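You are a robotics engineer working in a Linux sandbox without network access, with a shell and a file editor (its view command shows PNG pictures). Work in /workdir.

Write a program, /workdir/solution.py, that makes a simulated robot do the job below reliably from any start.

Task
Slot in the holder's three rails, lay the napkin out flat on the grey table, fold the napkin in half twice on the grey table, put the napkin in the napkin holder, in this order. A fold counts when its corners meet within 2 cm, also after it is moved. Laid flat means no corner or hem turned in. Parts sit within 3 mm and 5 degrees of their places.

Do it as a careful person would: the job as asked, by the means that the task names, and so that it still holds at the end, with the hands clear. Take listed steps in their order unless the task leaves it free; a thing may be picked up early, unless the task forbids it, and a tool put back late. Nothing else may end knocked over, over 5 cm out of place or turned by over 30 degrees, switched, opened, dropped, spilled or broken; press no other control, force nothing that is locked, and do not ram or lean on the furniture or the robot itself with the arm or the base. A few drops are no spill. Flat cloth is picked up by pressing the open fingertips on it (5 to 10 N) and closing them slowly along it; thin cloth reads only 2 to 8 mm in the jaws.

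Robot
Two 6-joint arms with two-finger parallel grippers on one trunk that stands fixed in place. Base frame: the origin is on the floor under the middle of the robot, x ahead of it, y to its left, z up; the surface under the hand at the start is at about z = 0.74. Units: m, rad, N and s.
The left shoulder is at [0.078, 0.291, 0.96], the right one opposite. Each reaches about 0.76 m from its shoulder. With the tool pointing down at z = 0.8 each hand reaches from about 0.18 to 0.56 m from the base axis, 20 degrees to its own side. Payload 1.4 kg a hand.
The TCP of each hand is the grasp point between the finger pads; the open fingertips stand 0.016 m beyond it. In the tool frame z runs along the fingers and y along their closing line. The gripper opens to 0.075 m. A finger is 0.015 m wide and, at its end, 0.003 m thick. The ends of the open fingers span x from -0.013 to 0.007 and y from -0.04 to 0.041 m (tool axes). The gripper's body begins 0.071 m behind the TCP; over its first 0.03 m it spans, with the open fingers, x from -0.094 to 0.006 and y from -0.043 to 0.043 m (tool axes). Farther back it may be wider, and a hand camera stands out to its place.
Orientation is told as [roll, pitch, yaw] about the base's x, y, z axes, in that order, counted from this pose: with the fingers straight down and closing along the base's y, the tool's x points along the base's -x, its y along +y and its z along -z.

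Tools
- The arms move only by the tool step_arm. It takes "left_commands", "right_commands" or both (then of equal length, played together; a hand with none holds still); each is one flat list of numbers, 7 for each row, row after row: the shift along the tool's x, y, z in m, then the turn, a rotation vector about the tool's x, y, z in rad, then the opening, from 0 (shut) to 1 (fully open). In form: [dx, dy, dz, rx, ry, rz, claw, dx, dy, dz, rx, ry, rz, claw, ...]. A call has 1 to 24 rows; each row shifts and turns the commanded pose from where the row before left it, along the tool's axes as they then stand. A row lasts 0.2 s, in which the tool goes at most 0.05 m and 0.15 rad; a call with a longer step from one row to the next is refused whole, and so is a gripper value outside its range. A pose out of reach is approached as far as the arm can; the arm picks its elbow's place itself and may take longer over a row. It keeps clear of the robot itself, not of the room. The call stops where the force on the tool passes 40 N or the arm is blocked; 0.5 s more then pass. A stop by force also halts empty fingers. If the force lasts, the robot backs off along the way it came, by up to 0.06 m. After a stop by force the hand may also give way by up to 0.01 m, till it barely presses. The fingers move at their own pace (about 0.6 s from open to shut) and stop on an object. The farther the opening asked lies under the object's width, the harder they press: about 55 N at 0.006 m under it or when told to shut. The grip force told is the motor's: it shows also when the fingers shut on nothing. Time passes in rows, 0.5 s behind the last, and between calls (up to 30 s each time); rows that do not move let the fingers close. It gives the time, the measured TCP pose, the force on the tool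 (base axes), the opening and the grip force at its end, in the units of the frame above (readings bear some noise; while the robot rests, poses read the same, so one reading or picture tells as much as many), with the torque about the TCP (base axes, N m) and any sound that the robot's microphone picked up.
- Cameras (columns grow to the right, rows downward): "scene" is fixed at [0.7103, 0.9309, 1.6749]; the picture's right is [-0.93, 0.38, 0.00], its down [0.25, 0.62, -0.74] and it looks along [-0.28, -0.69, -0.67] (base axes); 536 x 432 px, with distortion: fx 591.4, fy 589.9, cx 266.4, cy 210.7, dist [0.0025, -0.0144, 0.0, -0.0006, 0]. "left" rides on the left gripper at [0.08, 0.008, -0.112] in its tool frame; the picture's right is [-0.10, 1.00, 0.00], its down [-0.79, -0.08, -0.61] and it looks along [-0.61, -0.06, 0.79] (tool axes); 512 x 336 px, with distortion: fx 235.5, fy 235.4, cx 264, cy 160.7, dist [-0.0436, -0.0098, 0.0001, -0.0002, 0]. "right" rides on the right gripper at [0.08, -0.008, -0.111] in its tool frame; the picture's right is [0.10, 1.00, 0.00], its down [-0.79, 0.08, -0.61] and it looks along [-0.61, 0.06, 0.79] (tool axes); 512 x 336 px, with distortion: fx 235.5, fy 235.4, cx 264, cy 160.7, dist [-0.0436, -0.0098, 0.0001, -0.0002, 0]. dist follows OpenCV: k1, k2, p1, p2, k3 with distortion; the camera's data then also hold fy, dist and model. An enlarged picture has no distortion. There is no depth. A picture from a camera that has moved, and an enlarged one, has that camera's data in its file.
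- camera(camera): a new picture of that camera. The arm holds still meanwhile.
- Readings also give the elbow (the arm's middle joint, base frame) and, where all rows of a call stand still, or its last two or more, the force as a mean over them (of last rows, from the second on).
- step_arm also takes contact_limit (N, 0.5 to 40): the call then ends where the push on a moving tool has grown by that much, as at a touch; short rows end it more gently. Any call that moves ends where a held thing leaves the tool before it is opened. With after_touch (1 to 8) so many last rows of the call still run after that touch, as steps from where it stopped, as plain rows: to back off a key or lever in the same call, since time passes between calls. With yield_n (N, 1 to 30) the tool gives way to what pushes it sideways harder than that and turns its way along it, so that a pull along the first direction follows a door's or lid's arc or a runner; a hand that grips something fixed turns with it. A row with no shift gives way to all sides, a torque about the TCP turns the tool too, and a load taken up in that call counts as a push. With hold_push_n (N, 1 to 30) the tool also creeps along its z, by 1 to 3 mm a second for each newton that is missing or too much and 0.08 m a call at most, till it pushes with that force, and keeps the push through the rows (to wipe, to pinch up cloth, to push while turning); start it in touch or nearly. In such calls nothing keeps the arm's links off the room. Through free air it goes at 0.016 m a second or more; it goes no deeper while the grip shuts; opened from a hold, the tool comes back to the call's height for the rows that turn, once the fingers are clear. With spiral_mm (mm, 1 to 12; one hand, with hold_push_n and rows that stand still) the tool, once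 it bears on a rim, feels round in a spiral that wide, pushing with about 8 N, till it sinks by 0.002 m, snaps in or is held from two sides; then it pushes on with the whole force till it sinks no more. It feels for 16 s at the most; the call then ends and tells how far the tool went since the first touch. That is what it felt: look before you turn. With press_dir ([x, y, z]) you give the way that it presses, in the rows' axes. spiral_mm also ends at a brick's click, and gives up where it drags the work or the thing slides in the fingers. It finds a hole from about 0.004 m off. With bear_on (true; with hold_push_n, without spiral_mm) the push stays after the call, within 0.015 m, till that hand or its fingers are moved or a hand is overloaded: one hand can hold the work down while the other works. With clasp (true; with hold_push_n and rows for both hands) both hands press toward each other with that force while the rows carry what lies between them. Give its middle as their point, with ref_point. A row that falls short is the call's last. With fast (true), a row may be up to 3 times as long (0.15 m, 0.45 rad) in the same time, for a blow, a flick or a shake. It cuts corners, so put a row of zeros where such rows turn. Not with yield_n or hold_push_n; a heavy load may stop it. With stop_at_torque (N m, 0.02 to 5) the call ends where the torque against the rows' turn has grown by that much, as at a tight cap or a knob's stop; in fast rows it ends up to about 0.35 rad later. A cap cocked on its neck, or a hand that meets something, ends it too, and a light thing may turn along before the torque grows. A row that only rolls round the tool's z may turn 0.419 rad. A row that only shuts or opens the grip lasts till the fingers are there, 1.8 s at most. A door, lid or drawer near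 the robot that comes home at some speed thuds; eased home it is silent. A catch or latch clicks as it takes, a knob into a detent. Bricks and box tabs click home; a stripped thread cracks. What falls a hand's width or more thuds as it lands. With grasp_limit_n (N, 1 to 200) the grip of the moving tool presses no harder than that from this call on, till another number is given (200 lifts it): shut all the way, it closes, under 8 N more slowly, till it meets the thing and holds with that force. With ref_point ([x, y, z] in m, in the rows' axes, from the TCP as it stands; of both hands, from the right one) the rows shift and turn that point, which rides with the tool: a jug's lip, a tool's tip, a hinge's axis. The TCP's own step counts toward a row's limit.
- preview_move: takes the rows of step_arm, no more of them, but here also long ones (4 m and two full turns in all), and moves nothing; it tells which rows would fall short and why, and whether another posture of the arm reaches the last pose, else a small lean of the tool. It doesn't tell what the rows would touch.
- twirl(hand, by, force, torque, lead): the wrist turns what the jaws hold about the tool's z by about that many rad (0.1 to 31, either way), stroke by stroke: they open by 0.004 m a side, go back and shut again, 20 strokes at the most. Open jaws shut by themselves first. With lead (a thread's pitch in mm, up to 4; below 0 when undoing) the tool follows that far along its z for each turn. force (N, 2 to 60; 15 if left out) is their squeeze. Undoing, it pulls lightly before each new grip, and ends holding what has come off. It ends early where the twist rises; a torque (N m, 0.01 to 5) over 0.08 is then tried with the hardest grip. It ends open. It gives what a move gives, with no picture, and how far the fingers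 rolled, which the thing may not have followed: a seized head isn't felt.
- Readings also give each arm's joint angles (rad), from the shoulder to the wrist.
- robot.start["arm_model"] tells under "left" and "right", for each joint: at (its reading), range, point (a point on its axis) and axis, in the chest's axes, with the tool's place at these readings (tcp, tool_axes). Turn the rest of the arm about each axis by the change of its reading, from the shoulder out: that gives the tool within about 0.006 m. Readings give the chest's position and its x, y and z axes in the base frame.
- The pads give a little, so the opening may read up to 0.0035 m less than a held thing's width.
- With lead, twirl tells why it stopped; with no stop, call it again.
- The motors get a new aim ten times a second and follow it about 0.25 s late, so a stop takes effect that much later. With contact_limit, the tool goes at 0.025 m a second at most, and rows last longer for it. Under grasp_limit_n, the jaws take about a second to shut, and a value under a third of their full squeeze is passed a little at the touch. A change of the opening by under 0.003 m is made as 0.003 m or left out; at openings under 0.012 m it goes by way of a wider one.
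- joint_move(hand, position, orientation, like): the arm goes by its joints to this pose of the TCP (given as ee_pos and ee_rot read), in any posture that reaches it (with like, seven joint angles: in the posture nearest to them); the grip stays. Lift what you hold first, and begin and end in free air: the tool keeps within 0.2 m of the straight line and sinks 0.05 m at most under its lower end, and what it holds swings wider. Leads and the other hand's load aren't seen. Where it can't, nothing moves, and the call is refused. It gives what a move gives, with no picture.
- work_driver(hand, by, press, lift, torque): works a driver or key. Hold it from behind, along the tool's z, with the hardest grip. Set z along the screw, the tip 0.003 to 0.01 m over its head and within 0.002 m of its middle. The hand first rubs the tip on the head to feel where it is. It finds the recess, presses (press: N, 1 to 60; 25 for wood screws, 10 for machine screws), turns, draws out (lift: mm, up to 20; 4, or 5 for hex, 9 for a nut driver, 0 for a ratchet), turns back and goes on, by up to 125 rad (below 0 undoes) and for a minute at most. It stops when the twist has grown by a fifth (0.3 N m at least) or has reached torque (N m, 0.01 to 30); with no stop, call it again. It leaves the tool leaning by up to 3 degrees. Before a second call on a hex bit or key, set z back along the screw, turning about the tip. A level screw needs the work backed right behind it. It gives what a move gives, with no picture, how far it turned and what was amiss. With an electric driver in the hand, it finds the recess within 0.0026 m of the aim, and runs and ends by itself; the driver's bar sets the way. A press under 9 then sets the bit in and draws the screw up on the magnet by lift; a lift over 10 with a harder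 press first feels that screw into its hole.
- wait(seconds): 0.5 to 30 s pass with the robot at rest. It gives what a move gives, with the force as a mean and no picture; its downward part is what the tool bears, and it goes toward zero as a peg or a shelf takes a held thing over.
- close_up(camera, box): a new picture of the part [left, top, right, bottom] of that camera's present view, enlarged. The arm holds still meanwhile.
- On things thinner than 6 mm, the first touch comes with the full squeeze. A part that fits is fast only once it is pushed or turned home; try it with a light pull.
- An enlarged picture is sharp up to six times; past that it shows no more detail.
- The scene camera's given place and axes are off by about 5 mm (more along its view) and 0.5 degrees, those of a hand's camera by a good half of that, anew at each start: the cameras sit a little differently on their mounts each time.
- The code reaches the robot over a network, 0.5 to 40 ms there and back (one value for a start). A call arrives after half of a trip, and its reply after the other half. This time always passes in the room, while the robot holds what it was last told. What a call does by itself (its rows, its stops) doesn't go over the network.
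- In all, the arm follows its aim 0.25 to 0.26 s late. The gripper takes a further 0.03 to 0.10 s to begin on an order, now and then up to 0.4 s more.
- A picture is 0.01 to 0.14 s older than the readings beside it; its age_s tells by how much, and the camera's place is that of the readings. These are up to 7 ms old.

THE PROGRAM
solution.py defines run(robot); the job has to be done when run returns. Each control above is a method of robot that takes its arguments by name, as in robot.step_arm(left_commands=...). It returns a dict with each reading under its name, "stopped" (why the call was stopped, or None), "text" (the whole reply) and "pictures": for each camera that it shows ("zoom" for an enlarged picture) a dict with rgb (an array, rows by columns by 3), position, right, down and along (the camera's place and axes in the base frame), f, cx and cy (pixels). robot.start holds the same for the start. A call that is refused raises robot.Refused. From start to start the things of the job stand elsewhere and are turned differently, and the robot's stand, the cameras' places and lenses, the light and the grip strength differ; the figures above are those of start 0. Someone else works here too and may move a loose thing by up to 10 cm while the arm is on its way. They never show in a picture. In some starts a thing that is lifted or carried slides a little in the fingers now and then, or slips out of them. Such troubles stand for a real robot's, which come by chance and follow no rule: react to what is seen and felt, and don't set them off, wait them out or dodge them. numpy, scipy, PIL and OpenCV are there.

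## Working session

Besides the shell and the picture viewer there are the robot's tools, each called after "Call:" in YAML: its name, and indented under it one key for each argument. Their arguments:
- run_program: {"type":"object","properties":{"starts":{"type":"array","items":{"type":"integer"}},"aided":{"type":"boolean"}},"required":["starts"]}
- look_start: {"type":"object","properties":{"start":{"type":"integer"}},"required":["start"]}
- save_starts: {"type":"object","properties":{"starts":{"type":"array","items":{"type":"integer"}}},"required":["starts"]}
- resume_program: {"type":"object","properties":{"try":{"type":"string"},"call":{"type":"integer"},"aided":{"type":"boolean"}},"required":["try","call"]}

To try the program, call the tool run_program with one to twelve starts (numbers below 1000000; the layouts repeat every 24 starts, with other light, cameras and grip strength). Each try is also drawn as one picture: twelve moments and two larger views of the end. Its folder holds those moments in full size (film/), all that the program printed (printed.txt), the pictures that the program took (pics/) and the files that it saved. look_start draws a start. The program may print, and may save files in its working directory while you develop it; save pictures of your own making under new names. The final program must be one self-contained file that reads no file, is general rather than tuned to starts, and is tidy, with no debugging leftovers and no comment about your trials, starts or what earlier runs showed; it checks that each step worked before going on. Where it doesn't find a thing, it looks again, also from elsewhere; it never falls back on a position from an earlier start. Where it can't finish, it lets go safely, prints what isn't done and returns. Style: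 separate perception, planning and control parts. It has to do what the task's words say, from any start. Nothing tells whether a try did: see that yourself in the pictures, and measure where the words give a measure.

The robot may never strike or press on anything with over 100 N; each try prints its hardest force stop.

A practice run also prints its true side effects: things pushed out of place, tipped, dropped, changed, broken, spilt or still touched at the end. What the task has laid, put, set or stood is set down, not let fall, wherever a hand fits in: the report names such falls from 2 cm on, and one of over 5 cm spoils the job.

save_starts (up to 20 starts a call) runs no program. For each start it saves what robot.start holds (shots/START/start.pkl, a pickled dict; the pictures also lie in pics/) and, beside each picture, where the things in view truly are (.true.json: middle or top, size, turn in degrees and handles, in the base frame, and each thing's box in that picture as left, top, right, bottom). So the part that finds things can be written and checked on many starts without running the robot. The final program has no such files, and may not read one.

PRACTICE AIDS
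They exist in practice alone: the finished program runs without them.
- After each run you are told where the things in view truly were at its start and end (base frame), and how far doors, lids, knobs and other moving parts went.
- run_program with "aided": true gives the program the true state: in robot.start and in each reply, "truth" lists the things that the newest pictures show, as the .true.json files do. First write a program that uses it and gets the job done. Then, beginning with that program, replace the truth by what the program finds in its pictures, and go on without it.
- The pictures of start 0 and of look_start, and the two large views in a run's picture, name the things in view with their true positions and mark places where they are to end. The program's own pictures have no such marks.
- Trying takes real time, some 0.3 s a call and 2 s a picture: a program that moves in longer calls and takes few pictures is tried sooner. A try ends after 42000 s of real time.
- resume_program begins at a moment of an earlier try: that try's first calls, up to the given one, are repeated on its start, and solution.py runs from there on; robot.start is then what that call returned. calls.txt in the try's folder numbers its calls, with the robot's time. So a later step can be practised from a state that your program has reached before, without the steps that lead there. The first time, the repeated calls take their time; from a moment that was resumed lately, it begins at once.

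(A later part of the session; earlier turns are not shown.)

View /workdir/view/a.png

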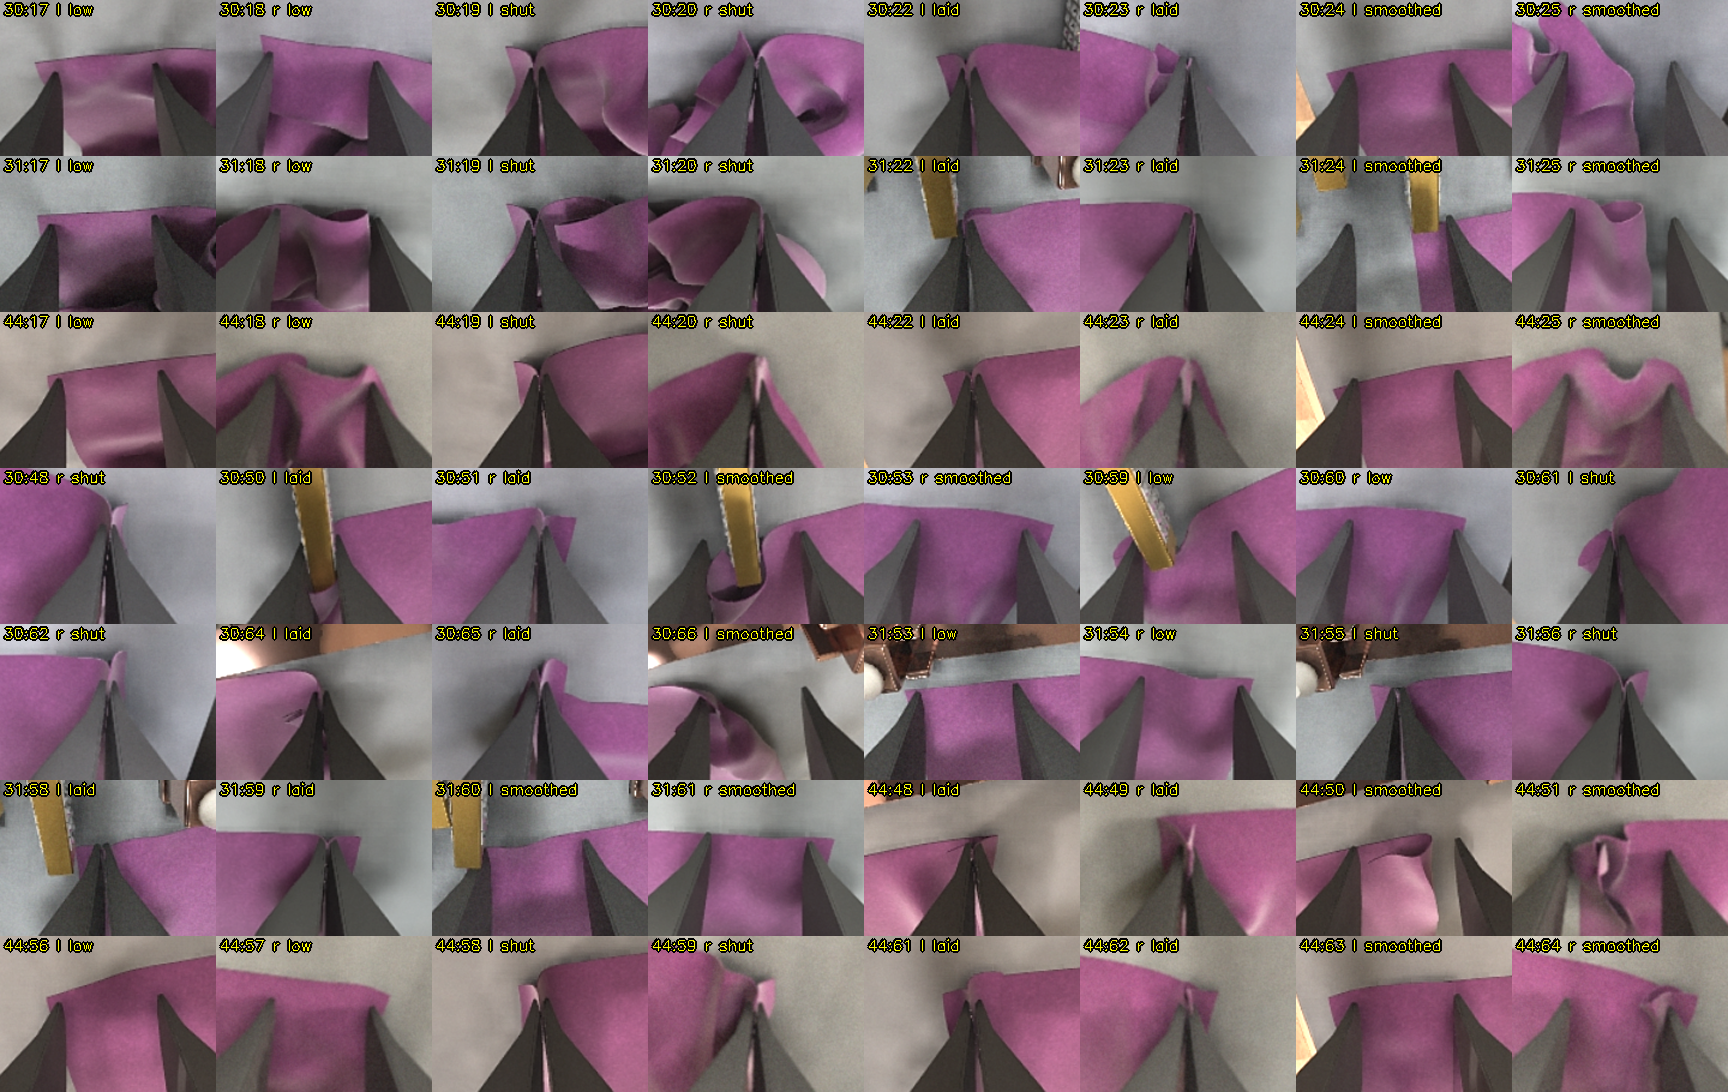

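```bash
cd /workdir && grep -n "GRIPS" runs/021_start39/log.txt | sed -n 3p; awk '/GRIPS/{n++} n==3' runs/021_start39/log.txt | cut -c1-210 | head -24; grep -B3 -A3 "force" runs/021_start41/log.txt | cut -c1-230; grep -B4 -A2 -m1 SHORT runs/021_start44/log.txt | cut -c1-230;  grep -B4 -A6 -m1 SHORT runs/021_start31/log.txt | cut -c1-230
```

```text
190:GRIPS [([0.261, -0.046], 1.9, 0.0, 0.0), ([0.561, -0.263], 1.7, 1.04, 0.0)]
GRIPS [([0.261, -0.046], 1.9, 0.0, 0.0), ([0.561, -0.263], 1.7, 1.04, 0.0)]
    t=127.3 real=540 l n=24 tip=[315.1 -48.1 846.8] miss=[-18.5  -6.4 -16.8] rot=[ 1.1 -0.5  1.7] lag=[  9.   4.  30. -29.  16.  15.] F=[2.1, -0.5, 2.8] w=0.0737 gf=0.0 
    t=127.3 real=540 r n=24 tip=[ 504.5 -240.1  854.6] miss=[ 28.5  -2.5 -24.6] rot=[ -1.    0.5 -28.7] lag=[  8.  22. -11. -14.  12.  17.] F=[-5.6, -0.5, 0.2] w=0.075 gf=0.2 
    t=128.9 real=542 l n=5 tip=[295.2 -53.5 827.3] miss=[ 1.3 -1.   2.7] rot=[-0.2 -0.6 -0. ] lag=[ 11.  13.  15. -19.  22.  19.] F=[1.2, 1.0, 2.3] w=0.0737 gf=0.1 
    t=128.9 real=542 r n=5 tip=[ 533.9 -242.4  832.8] miss=[-0.9 -0.2 -2.8] rot=[ 0.1  0.3 -0.5] lag=[  9.  22.  -5. -22.  13.  27.] F=[-6.6, -0.3, 0.2] w=0.075 gf=0.0 
  pic 42 left hover
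  re-aim left [-7.  2.  0.] 1.9 -> 0.9
  pic 43 right hover
  re-aim right [ -1. -14.   0.] 1.7 -> 1.3
    TEXT the right forearm leant on something, up to 28 N
    TEXT stopped in row 21 (right hand): the arm was blocked (forearm on something outside); the commanded pose is now the measured one
    t=134.0 real=552 l n=21 tip=[287.8 -47.2 758.7] miss=[ 1.6 -3.1 -3.7] rot=[-0.6 -0.5 -0.5] lag=[ 12.  26.  17. -37.  17.  11.] F=[-2.2, 1.6, 0.0] w=0.0498 gf=0.1 stopped in row 21 (right hand): the arm was 
    t=134.0 real=552 r n=21 tip=[ 563.2 -286.2  820.6] miss=[-30.2  31.8 -65.6] rot=[4.9 8.3 1.2] lag=[ 36. 175.  22.  27. -57. -22.] F=[-3.2, 3.8, 1.7] w=0.0507 gf=0.0 stopped in row 21 (right hand): the arm w
SHORT [('right', (0.07999396105205003, 0.16370344921028132))]
    TEXT the right forearm leant on something, up to 38 N
    TEXT hardest press of base, trunk or arm so far: 38 N
    TEXT stopped in row 10 (right hand): the arm was blocked (forearm on something outside); the commanded pose is now the measured one
    t=137.2 real=562 l n=10 tip=[288.  -49.9 740.8] miss=[ 1.5 -0.4 -7.8] rot=[-0.2 -0.2  0.1] lag=[ -8.  35.  20. -41.  -3. -18.] F=[-0.1, 0.5, 1.4] w=0.0498 gf=0.1 stopped in row 10 (right hand): the arm was 
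    t=137.2 real=562 r n=10 tip=[ 568.9 -290.2  826.8] miss=[-35.9  35.7 -93.8] rot=[3.8 8.4 1.9] lag=[ 60. 219.  51. -74. -38.  -9.] F=[4.4, -4.7, -0.8] w=0.0507 gf=0.0 stopped in row 10 (right hand): the arm 
    TEXT the right forearm leant on something, up to 33 N
    TEXT hardest press of base, trunk or arm so far: 38 N
    TEXT stopped in row 6 (right hand): the arm was blocked; the commanded pose is now the measured one
    t=139.2 real=572 l n=11 tip=[288.6 -49.  740.4] miss=[  0.8  -1.3 -16.4] rot=[-0.3 -0.2  0.4] lag=[ -2.  53.  22. -62.   6.  24.] F=[-0.6, -0.2, 1.7] w=0.0498 gf=0.1 stopped in row 6 (right hand): the arm w
    t=139.2 real=572 r n=11 tip=[ 574.2 -291.5  832.1] miss=[ -41.2   37.1 -108. ] rot=[3.3 9.9 2.7] lag=[  58.  249.   15. -101.  -15.   32.] F=[1.7, -3.8, -0.9] w=0.0507 gf=0.1 stopped in row 6 (right hand): 
    t=195.6 real=797 l n=1 tip=[336.7  86.8 753.4] miss=[-0.2  1.   1.6] rot=[-0.1  0.1  0.3] lag=[  7. -27.  -9.  15.  13.  16.] F=[0.2, -0.1, -1.6] w=0.0489 gf=0.1 
    t=195.6 real=797 r n=1 tip=[ 332.  -206.1  751.8] miss=[ 1.2 -0.6  3.2] rot=[-0.1 -0.3  0. ] lag=[  8. -32. -12.  19.  -9.  12.] F=[0.8, -0.7, -3.9] w=0.0494 gf=0.0 
    t=196.3 real=799 r n=1 tip=[ 334.4 -205.6  755. ] miss=[-1.1 -1.1 -0. ] rot=[-0.3  0.3 -0. ] lag=[ -9. -30. -14.  27.  14. -15.] F=[-0.1, 1.3, -2.4] w=0.0494 gf=0.0 
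    TEXT stopped in row 3 (right hand): the force on the tool passed its limit at 50 N (the readings are from after the stop); the commanded pose is now the measured one
    t=197.5 real=802 l n=3 tip=[337.4  86.  741.6] miss=[-0.9  1.8 -8.6] rot=[0.1 0.4 0. ] lag=[  7.  42.  21. -37.  13.  12.] F=[1.6, -1.8, 3.0] w=0.0489 gf=0.0 stopped in row 3 (right hand): the force on the tool passed its limi
    t=197.5 real=802 r n=3 tip=[ 333.4 -207.1  740.8] miss=[-0.2  0.3 -7.8] rot=[ 0.2 -0.2 -0.2] lag=[ -8.  43.  24. -52.  11. -11.] F=[-0.3, 0.9, 2.2] w=0.0494 gf=0.2 stopped in row 3 (right hand): the force on the tool passed it
    t=198.6 real=809 l n=3 tip=[337.2  86.  740.5] miss=[ -0.8   1.8 -16.5] rot=[0.2 0.2 0.1] lag=[-12.  62.  24. -62. -15. -18.] F=[-1.5, -0.5, 14.8] w=0.0489 gf=0.1 
    t=198.6 real=809 r n=3 tip=[ 334.5 -208.   739.1] miss=[ -1.3   1.3 -15.1] rot=[0.7 0.3 0.2] lag=[  8.  66.  26. -75. -28.  12.] F=[0.2, 0.4, 20.4] w=0.0494 gf=0.2 
    t=200.5 real=820 l n=7 tip=[336.8  85.7 740.6] miss=[ 0.4  0.3 -0.1] rot=[ 0.1 -0.4  0.3] lag=[ 11.  19.  35. -47.  -4.   8.] F=[3.1, -1.6, 7.2] w=0.0489 gf=0.1 
    t=163.3 real=680 l n=24 tip=[ 611.8   24.2 1051.7] miss=[23.2  3.9 18.2] rot=[-1.1 -5.8  0.5] lag=[-12. -27. -13. -18.  -4. -12.] F=[3.2, -2.0, 0.0] w=0.0019 gf=37.2 
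    t=163.3 real=680 r n=24 tip=[ 612.9 -257.  1066.1] miss=[22.1  0.5  3.9] rot=[ 0.2 -4.7 -0. ] lag=[ -3. -30.  42. -42.  17. -16.] F=[-2.6, -0.3, -2.0] w=0.002 gf=53.0 
    t=164.7 real=690 l n=4 tip=[ 633.2   25.9 1071.5] miss=[ 1.8  2.2 -1.6] rot=[-0.1  0.1  0.2] lag=[-15. -20.  -6. -23.  14. -17.] F=[-1.8, 0.4, -2.5] w=0.0019 gf=37.6 
    t=164.7 real=690 r n=4 tip=[ 633.4 -258.1 1092. ] miss=[  1.6   1.5 -22. ] rot=[-0.4  2.2  0.1] lag=[ -8. -45.  97. -70.  16. -17.] F=[1.7, 0.5, 1.8] w=0.002 gf=53.0 
SHORT [('right', (0.021792412758270666, 0.03853086431180464))]
    t=165.5 real=695 l n=1 tip=[ 633.4   25.9 1072.1] miss=[ 1.6  2.2 -2.1] rot=[-0.2  0.2  0.4] lag=[-15. -20.  -5. -23.  14. -13.] F=[2.9, -0.9, 0.6] w=0.0019 gf=37.0 
    t=165.5 real=695 r n=1 tip=[ 635.7 -258.1 1064.4] miss=[-0.6  1.5  5.6] rot=[ 0.3 -0.2 -0. ] lag=[ 12.  -5. -50.  23. -10.  23.] F=[10.0, 2.1, 4.6] w=0.002 gf=52.6 
  pic 46 left smoothed
  pic 47 right smoothed
    t=133.6 real=502 l n=6 tip=[563.5  54.2 829.8] miss=[-6.8 -0.7 -5.4] rot=[0.7 1.2 0.1] lag=[ -3. -33.  16.  12. -13. -10.] F=[6.5, -3.9, -0.9] w=0.0497 gf=0.0 
    t=133.6 real=502 r n=6 tip=[ 566.3 -249.9  822. ] miss=[-21.   -1.1   4. ] rot=[-0.8  4.1  0.2] lag=[ -4. -57.  37.  66.  14. -15.] F=[-0.9, -0.9, -3.5] w=0.0498 gf=0.1 
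SHORT [('right', (0.020302221611225753, 0.07353146987083417))]
    t=134.3 real=503 l n=1 tip=[563.6  54.2 829.9] miss=[-6.8 -0.7 -5.4] rot=[0.7 1.2 0.1] lag=[ -3. -33.  16.  12. -13.  -9.] F=[7.0, -5.4, -1.6] w=0.0497 gf=0.0 
    t=134.3 real=503 r n=1 tip=[ 550.8 -250.3  840.9] miss=[ -5.6  -0.7 -14.9] rot=[-0.4  2.7 -0.3] lag=[ 10.  40. -54.  63.  -8.  22.] F=[7.6, 1.1, -0.8] w=0.0498 gf=0.1 
    TEXT right hand out of reach, approached as far as the arm can: row 2 (row 2: joint 4 at its end (1 is at the shoulder); short by 0.023 m and 0.017 rad)
    t=135.3 real=505 l n=8 tip=[519.9  42.8 879.1] miss=[-115.4   15.    88.6] rot=[0.9 7.2 1.8] lag=[  98. -445.  393.  153.  -55.  146.] F=[5.1, -3.2, 1.3] w=0.0567 gf=0.0 
    t=135.3 real=505 r n=8 tip=[ 548.2 -260.   889.5] miss=[-142.   -18.8  105.3] rot=[ 7.   0.8 -0.3] lag=[ -67. -720.  707.  -12. -139.  -68.] F=[7.8, 2.1, -0.6] w=0.0568 gf=0.0 
SHORT [('left', (0.14496315937205154, 0.13098745883850632)), ('right', (0.177548737826949, 0.1235724936832938))]
```

```bash
cd /workdir && ls && wc -l parts/*
```

```text
an1.py
an10.py
an11.py
an12.py
an13.py
an14.py
an2.py
an3.py
an4.py
an5.py
an6.py
an7.py
an8.py
an9.py
build.py
coll.pkl
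crop.py
ed.py
err.pkl
err2.pkl
exp.py
expc.py
grid.py
lib.py
parts
pics
pin.py
plan.py
runs
sheet.py
shots
solution.py
st.py
start0
t1.py
t2.py
t3.py
t4.py
t5.py
view
   18 parts/base0.py
   93 parts/dev.py
   31 parts/p00_head.py
   40 parts/p05_dev.py
   91 parts/p10_geometry.py
  170 parts/p20_view.py
   71 parts/p22_holder.py
   93 parts/p24_calibration.py
  105 parts/p30_napkin.py
   66 parts/p32_sheet.py
  102 parts/p40_kin.py
   84 parts/p42_poses.py
  106 parts/p44_grips.py
  226 parts/p60_control.py
  103 parts/p70_job.py
   91 parts/p72_cloth.py
   80 parts/p74_spread.py
 1570 total
```

```bash
cd /workdir && cat parts/p00* parts/p05* parts/p10* parts/p20*
```

```text
"""Builds the napkin holder, spreads the napkin, folds it twice and puts it in the holder."""

import copy

import cv2
import numpy as np
from scipy import ndimage
from scipy.spatial.transform import Rotation

HANDS = ("left", "right")
TABLE_Z = 0.74
NEAREST_X = 0.21
STAND_FRONT, STAND_Z, STAND_HALF = 0.16, 0.82, 0.03

# The holder, measured from the middle of its underside.
BASE_HALF, BASE_TOP = 0.127, 0.008
MIRROR_HALF = 0.104
POST_AT, POST_HALF, POST_TOP = 0.115, 0.010, 0.038
CHEEK_TOP = 0.0275
PEARL_Z, PEARL_RADIUS = 0.0445, 0.007

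RAIL_LENGTH, RAIL_WIDTH, RAIL_HEIGHT = 0.208, 0.012, 0.024
RAIL_HALF = np.array([RAIL_LENGTH, RAIL_WIDTH, RAIL_HEIGHT]) / 2
DEBUG = {}  #DEV

JAW_TRAVEL = 0.075
FINGERTIP = np.array([-0.003, 0.0, 0.016])
FINGER_SHAPE = ((0.005, 0, 0.016), (0.005, 0.003, 0.016), (-0.010, 0, 0.016), (0.015, 0.016, -0.05),
                (0.017, 0.019, -0.069), (-0.05, 0, -0.069), (0.0, 0.019, -0.075))

NAPKIN_SIDE = 0.33
import sys, os, time, pickle  #DEV
np.set_printoptions(precision=4, suppress=True, linewidth=190)  #DEV
DEV = dict(pics=[], t0=time.time(), file=None, truth=None, tag='')  #DEV
def log(*a):  #DEV
    if DEV['file'] is None: DEV['file'] = open('log.txt', 'a', buffering=1) if '/runs/' in os.getcwd() else sys.stdout  #DEV
    print(*a, file=DEV['file'])  #DEV
def record(rig, camera, picture, reply, view):  #DEV
    watch()  #DEV
    DEV['truth'] = reply.get('truth', DEV['truth']); n = len(DEV['pics']); DEV['pics'].append(n)  #DEV
    os.makedirs('rec', exist_ok=True)  #DEV
    pic = dict(picture); pic['rgb'] = cv2.imencode('.png', picture['rgb'][..., ::-1])[1]  #DEV
    pickle.dump(dict(pic=pic, cam=camera, tag=DEV['tag'], grey=rig.grey[camera], truth=reply.get('truth'), fingers=np.packbits(view.fingers), cal=(view.pose.p, view.pose.R), tools={h: (a.pose.p, a.pose.R) for h, a in rig.arms.items()}, qs={h: a.q for h, a in rig.arms.items()}, lead={h: a.lead for h, a in rig.arms.items()}, lag={h: a.aim_q - a.q for h, a in rig.arms.items()}, r={k: v for k, v in rig.reply.items() if k not in ('pictures', 'text', 'truth')}), open(f'rec/{n:03d}.pkl', 'wb'))  #DEV
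    log(f'  pic {n} {camera} {DEV["tag"]}')  #DEV
def trace(rig, chunks):  #DEV
    watch()  #DEV
    for l in rig.reply['text'].splitlines():  #DEV
        if not l.startswith(('left_', 'right_', 'time_s', 'chest', 'left joints allow', 'right joints allow', 'truth', 'stops so far')): log('    TEXT', l[:300])  #DEV
    for a, c in chunks.items(): log(f"    t={rig.reply['time_s']:.1f} real={time.time()-DEV['t0']:.0f} {a.name[0]} n={len(c)} tip={(a.tip*1000).round(1)} miss={(a.miss*1000).round(1)} rot={np.degrees(rotvec(a.goal.R@a.pose.R.T)).round(1)} lag={((a.aim_q-a.q)*1000).round(0)} F={rig.reply[a.name+'_wrist_force']} w={a.width} gf={a.squeeze} {rig.reply['stopped'] or ''}")  #DEV
def truth(name): return [t for t in DEV['truth'] if t['name'] == name]  #DEV
def start_number(): return int(os.getcwd().split('start')[-1].split('_')[0])  #DEV
DEV['limit'] = 1500  #DEV
def watch():  #DEV
    if '/runs/' in os.getcwd() and time.time() - DEV['t0'] > DEV['limit']: raise KeyboardInterrupt('watchdog')  #DEV
class Counted:  #DEV
    def __init__(s, robot, n=0): s.r = robot; s.start = robot.start; s.Refused = robot.Refused; DEV['calls'] = n  #DEV
    def __getattr__(s, k):  #DEV
        def f(**kw): DEV['calls'] += 1; return getattr(s.r, k)(**kw)  #DEV
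        return f  #DEV
def checkpoint(b, name, **extra):  #DEV
    c = b.calibration; d = dict(start=b.rig.robot.start, calls=DEV['calls'], state=c.state, spread=c.spread, reply={k: v for k, v in b.rig.reply.items() if k != 'pictures'}, slotted=[(p.p, p.R) for p in b.slotted], extra=extra, arms={h: {k: getattr(a, k) for k in ('aim_q', 'goal_q', 'lead', 'push', 'opening', 'motors')} for h, a in b.rig.arms.items()})  #DEV
    pickle.dump(d, open(f'ck_{name}.pkl', 'wb')); log('CHECKPOINT', name, 'call', DEV['calls'])  #DEV
def restore(cls, robot, file):  #DEV
    DEV['t0'] = time.time(); d = pickle.load(open(file, 'rb')); r = Counted(robot, d['calls']); r.start = d['start']; b = cls(r)  #DEV
    b.calibration = c = Calibration(b.arms, Pose()); c.state, c.spread = d['state'], d['spread']; b.rig.read(d['reply']); b.slotted = [Pose(*p) for p in d['slotted']]  #DEV
    for h, a in b.rig.arms.items():  #DEV
        a.__dict__.update(d['arms'][h]); a.calibrate(c.state[c.part[a]][:6], c.state[c.part[a]][6:])  #DEV
    return b, d['extra']  #DEV
def napkin_truth(tag=''):  #DEV
    for t in (truth('napkin') if DEV['truth'] else [])[:1]:  #DEV
        oc = np.array(t['own_corners']); log('NAPKIN', tag, 'open', t['lies_open'], 'top', t['top_z'], (oc * 1000).round().astype(int).tolist(), 'sides', (np.linalg.norm(oc - np.roll(oc, 1, 0), axis=1) * 1000).round())  #DEV


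# =============================================================================
# Geometry
# =============================================================================

UP = np.array([0.0, 0.0, 1.0])
FINGERS_DOWN = np.diag([-1.0, 1.0, -1.0])


def unit(v):
    v = np.asarray(v, float)
    return v / max(np.linalg.norm(v), 1e-12)


def norm(v):
    return float(np.linalg.norm(v))


def rot(vector):
    return cv2.Rodrigues(np.asarray(vector, float).reshape(3, 1))[0]


def rotvec(matrix):
    sine = np.array([matrix[2, 1] - matrix[1, 2], matrix[0, 2] - matrix[2, 0], matrix[1, 0] - matrix[0, 1]]) / 2
    angle = np.arctan2(norm(sine), (np.trace(matrix) - 1) / 2)
    return unit(sine) * angle if angle < 3 else Rotation.from_matrix(matrix).as_rotvec()


def heading(v):
    return float(np.arctan2(v[1], v[0]))


def direction(angle):
    return np.array([np.cos(angle), np.sin(angle), 0.0])


def wrap(angle, period=2 * np.pi):
    return (angle + period / 2) % period - period / 2


def at_height(point, z):
    return np.array([point[0], point[1], z], float)


class Pose:
    """A rigid frame: origin p and axes R (columns)."""

    def __init__(self, p=(0.0, 0.0, 0.0), R=None):
        self.p = np.array(p, float)
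        self.R = np.eye(3) if R is None else np.array(R, float)

    def __matmul__(self, other):
        if isinstance(other, Pose):
            return Pose(self.R @ other.p + self.p, self.R @ other.R)
        return np.asarray(other, float) @ self.R.T + self.p

    def inverse(self):
        return Pose(-self.R.T @ self.p, self.R.T)

    def shifted(self, shift):
        return Pose(self.p + shift, self.R)

    def turned(self, vector, pivot=None):
        pivot = self.p if pivot is None else pivot
        turn = rot(vector)
        return Pose(pivot + turn @ (self.p - pivot), turn @ self.R)

    def toward(self, other, part):
        return Pose(self.p + part * (other.p - self.p), self.R @ rot(part * rotvec(self.R.T @ other.R)))

    def error_to(self, other):
        """The shift and the turn, in base axes, that lead to another frame."""
        return np.r_[other.p - self.p, rotvec(other.R @ self.R.T)]

    def gap(self, other):
        """Distance and angle to another frame."""
        return norm(other.p - self.p), norm(rotvec(self.R.T @ other.R))

    @property
    def yaw(self):
        return heading(self.R[:, 0])


def flat_pose(point, yaw):
    return Pose(point, rot(yaw * UP))


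def tool_axes(yaw, lean=(0.0, 0.0)):
    """Fingers down and turned by yaw, then leaning toward the level vector lean by its length."""
    return rot([lean[1], -lean[0], 0.0]) @ rot(yaw * UP) @ FINGERS_DOWN


# =============================================================================
# Perception: pictures and colours
# =============================================================================

class View:
    """A picture with its camera model. grey is the table's colour in that camera."""

    def __init__(self, picture, grey=None):
        self.rgb = picture["rgb"]
        axes = np.array([picture["right"], picture["down"], picture["along"]], float).T
        self.pose = Pose(picture["position"], Rotation.from_matrix(axes).as_matrix())
        self.focal = np.array([picture["f"], picture.get("fy", picture["f"])], float)
        self.centre = np.array([picture["cx"], picture["cy"]], float)
        self.dist = np.array(picture.get("dist", np.zeros(5)), float)
        self.size = np.array(self.rgb.shape[1::-1])
        logs = np.log(cv2.GaussianBlur(self.rgb.astype(np.float32), (0, 0), 0.6) + 8)
        red, blue = logs[..., 0] - logs[..., 1], logs[..., 2] - logs[..., 1]
        self.light = logs[..., 1]
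        self.grey = self.table_colour(red, blue) if grey is None else grey
        self.red, self.blue = red - np.float32(self.grey[0]), blue - np.float32(self.grey[1])
        self.light = self.light - np.float32(self.grey[2])
        self.fingers = np.zeros(self.light.shape, bool)

    def mark_fingers(self, tool, width):
        """Marks what the gripper that carries the camera hides."""
        parts = [[[0.018, y, z] for y in np.linspace(-0.052, 0.052, 5) for z in (-0.067, -0.1)]]
        parts += [[[x, side * (width / 2 + y), z] for x, y, z in FINGER_SHAPE] for side in (-1, 1)]
        mask = np.zeros(self.light.shape, np.uint8)
        for part in parts:
            cv2.fillConvexPoly(mask, cv2.convexHull(self.project(tool @ part).astype(np.int32)), 1)
        margin = 2 * int(0.022 * self.focal[0]) + 1
        self.fingers = cv2.dilate(mask, cv2.getStructuringElement(cv2.MORPH_ELLIPSE, (margin, margin))) > 0

    def mark_balls(self, balls):
        """Marks what balls, rows of x, y, z and radius, may hide."""
        mask = self.fingers.astype(np.uint8)
        for centre, radius in zip(balls[:, :3], balls[:, 3] + 0.018):
            depth = (centre - self.pose.p) @ self.pose.R[:, 2]
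            if depth > 0.5 * norm(centre - self.pose.p):
                cv2.circle(mask, tuple(int(v) for v in self.project(centre)), int(self.focal[0] * radius / depth), 1, -1)
        self.fingers = mask > 0

    def table_colour(self, red, blue):
        """The commonest colour where the table in front of the robot must lie."""
        x, y = np.meshgrid(np.linspace(0.28, 0.72, 45), np.linspace(-0.55, 0.55, 110))
        pixels = self.project(np.c_[x.ravel(), y.ravel(), np.full(x.size, TABLE_Z)])
        u, v = np.round(pixels[self.shows(pixels)]).astype(int).T
        colours = np.c_[red[v, u], blue[v, u], self.light[v, u]]
        colours = colours[(np.abs(colours[:, :2]).max(axis=1) < 0.25) & (colours[:, 2] > 4.45)
                          & (self.rgb[v, u].max(axis=1) < 245)]
        if len(colours) < 20:
            return np.array([0.0, 0.0, 5.0])
        trials = colours[::max(1, len(colours) // 150)]
        near = np.abs(trials[:, None, :2] - colours[None, :, :2]).max(axis=2) < 0.02
        return np.median(colours[near[near.sum(axis=1).argmax()]], axis=0)

    def placed(self, pose):
        """The same picture, taken to be seen from another camera pose."""
        other = copy.copy(self)
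        other.pose = pose
        return other

    def project(self, points):
        local = (np.asarray(points, float) - self.pose.p) @ self.pose.R
        x, y = (local[..., i] / np.maximum(local[..., 2], 1e-4) for i in (0, 1))
        k1, k2, p1, p2 = self.dist[:4]
        r2 = np.minimum(x * x + y * y, 2.2)
        scale = 1 + k1 * r2 + k2 * r2 * r2
        bent = np.stack([x * scale + 2 * p1 * x * y + p2 * (r2 + 2 * x * x),
                         y * scale + 2 * p2 * x * y + p1 * (r2 + 2 * y * y)], axis=-1)
        return np.clip(bent * self.focal + self.centre, -1e4, 1e4)

    def rays(self, pixels):
        bent = (np.asarray(pixels, float) - self.centre) / self.focal
        straight = bent
        for _ in range(6):
            r2 = (straight ** 2).sum(axis=-1, keepdims=True)
            straight = bent / (1 + self.dist[0] * r2 + self.dist[1] * r2 * r2)
        return np.concatenate([straight, np.ones_like(straight[..., :1])], axis=-1) @ self.pose.R.T

    def on_level(self, pixels, z):
        rays = self.rays(pixels)
        return self.pose.p + rays * ((z - self.pose.p[2]) / np.minimum(rays[..., 2:], -1e-3))

    def shows(self, pixels, margin=1):
        return ((pixels >= margin) & (pixels <= self.size - 1 - margin)).all(axis=-1)

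    def sample(self, image, pixels):
        """Values of an image of this view at the pixels; 0 outside."""
        pixels = np.asarray(pixels, np.float32)
        grid = pixels if pixels.ndim == 3 else pixels.reshape(-1, 1, 2)
        values = cv2.remap(image.astype(np.float32, copy=False), grid, None, cv2.INTER_LINEAR)
        return values.reshape(pixels.shape[:-1])

    @property
    def purple(self):
        return np.minimum(self.red, self.blue * 1.3)

    @property
    def gold(self):
        return np.maximum(-self.blue - 0.5 * np.maximum(self.red, 0), 0) * (self.red > -0.08)

    @property
    def copper(self):
        return np.clip(self.red, -0.05, 0.3) * (self.blue < 0.1) * (self.blue > -0.4)


class Chart:
    """A level grid over the table: rows along x, columns along y."""

    def __init__(self, low, high, cell):
        self.low, self.cell = np.array(low[:2], float), cell
        self.shape = tuple(np.ceil((np.array(high[:2]) - self.low) / cell).astype(int) + 1)

    def points(self, z):
        return self.point(np.moveaxis(np.indices(self.shape), 0, -1), z)

    def point(self, index, z):
        xy = self.low + self.cell * np.asarray(index, float)
        return np.concatenate([xy, np.full_like(xy[..., :1], z)], axis=-1)

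    def index(self, points):
        return (np.asarray(points, float)[..., :2] - self.low) / self.cell

    def draw(self, view, image, z):
        return view.sample(image, view.project(self.points(z)))


def find_steps(view, image, points, along, toward, reach, least):
    """Looks across model edges for the image's rise in the direction toward.

    Gives the pixels found, the edges' normals in the picture, and which of them count."""
    pixels = view.project(points)
    tangent = view.project(points + 1e-3 * along) - pixels
    tangent /= np.maximum(np.linalg.norm(tangent, axis=1, keepdims=True), 1e-9)
    normal = tangent[:, ::-1] * [1, -1]
    normal *= np.where(((view.project(points + 1e-3 * toward) - pixels) * normal).sum(axis=1) < 0, -1, 1)[:, None]
    offsets = np.arange(-reach - 3, reach + 3.01, 0.5)
    lines = pixels[:, None] + offsets[None, :, None] * normal[:, None]
    profile = sum(view.sample(image, lines + side * tangent[:, None]) for side in (-1.5, 0, 1.5)) / 3
    rise = ndimage.gaussian_filter1d(profile, 2.0, axis=1, order=1)[:, 5:-5] * 6
    best = (rise * (1 - 0.3 * (offsets[5:-5] / (reach + 1)) ** 2))[:, 1:-1].argmax(axis=1) + 1
    before, peak, after = (rise[np.arange(len(best)), best + i] for i in (-1, 0, 1))
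    fine = np.clip(0.5 * (before - after) / np.minimum(before - 2 * peak + after, -1e-6), -1, 1)
    found = pixels + (offsets[5:-5][best] + 0.5 * fine)[:, None] * normal
    return found, normal, view.shows(found, 4) & view.shows(pixels, 4) & (peak > least)


def fit_edges(view, frame, points, found, normal, guess, slack, pivot, scale):
    """Moves a frame so that its points fall on the edges found.

    slack tells how far it may well be from the guess (shift, then turn about the pivot).
    Gives the frame, the errors in pixels and the fit's covariance for errors of one pixel."""
    def pose_of(v):
        return guess.turned(v[3:], pivot).shifted(v[:3])

    def misfit(v):
        return ((view.project(pose_of(v) @ points) - found) * normal).sum(axis=1)

    turn = rotvec(frame.R @ guess.R.T)
    v = np.r_[frame.p - guess.turned(turn, pivot).p, turn]
    for _ in range(6):
        errors = misfit(v)
        slopes = np.array([(misfit(v + 1e-5 * axis) - errors) / 1e-5 for axis in np.eye(6)]).T
        weights = 1 / (1 + (errors / scale) ** 2) ** 2 / max(scale, 1.0) ** 2
        normal_matrix = slopes.T @ (weights[:, None] * slopes) + np.diag(1 / np.square(slack))
        v = v - np.linalg.solve(normal_matrix, slopes.T @ (weights * errors) + v / np.square(slack))
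    return pose_of(v), misfit(v), np.linalg.inv(normal_matrix)
```

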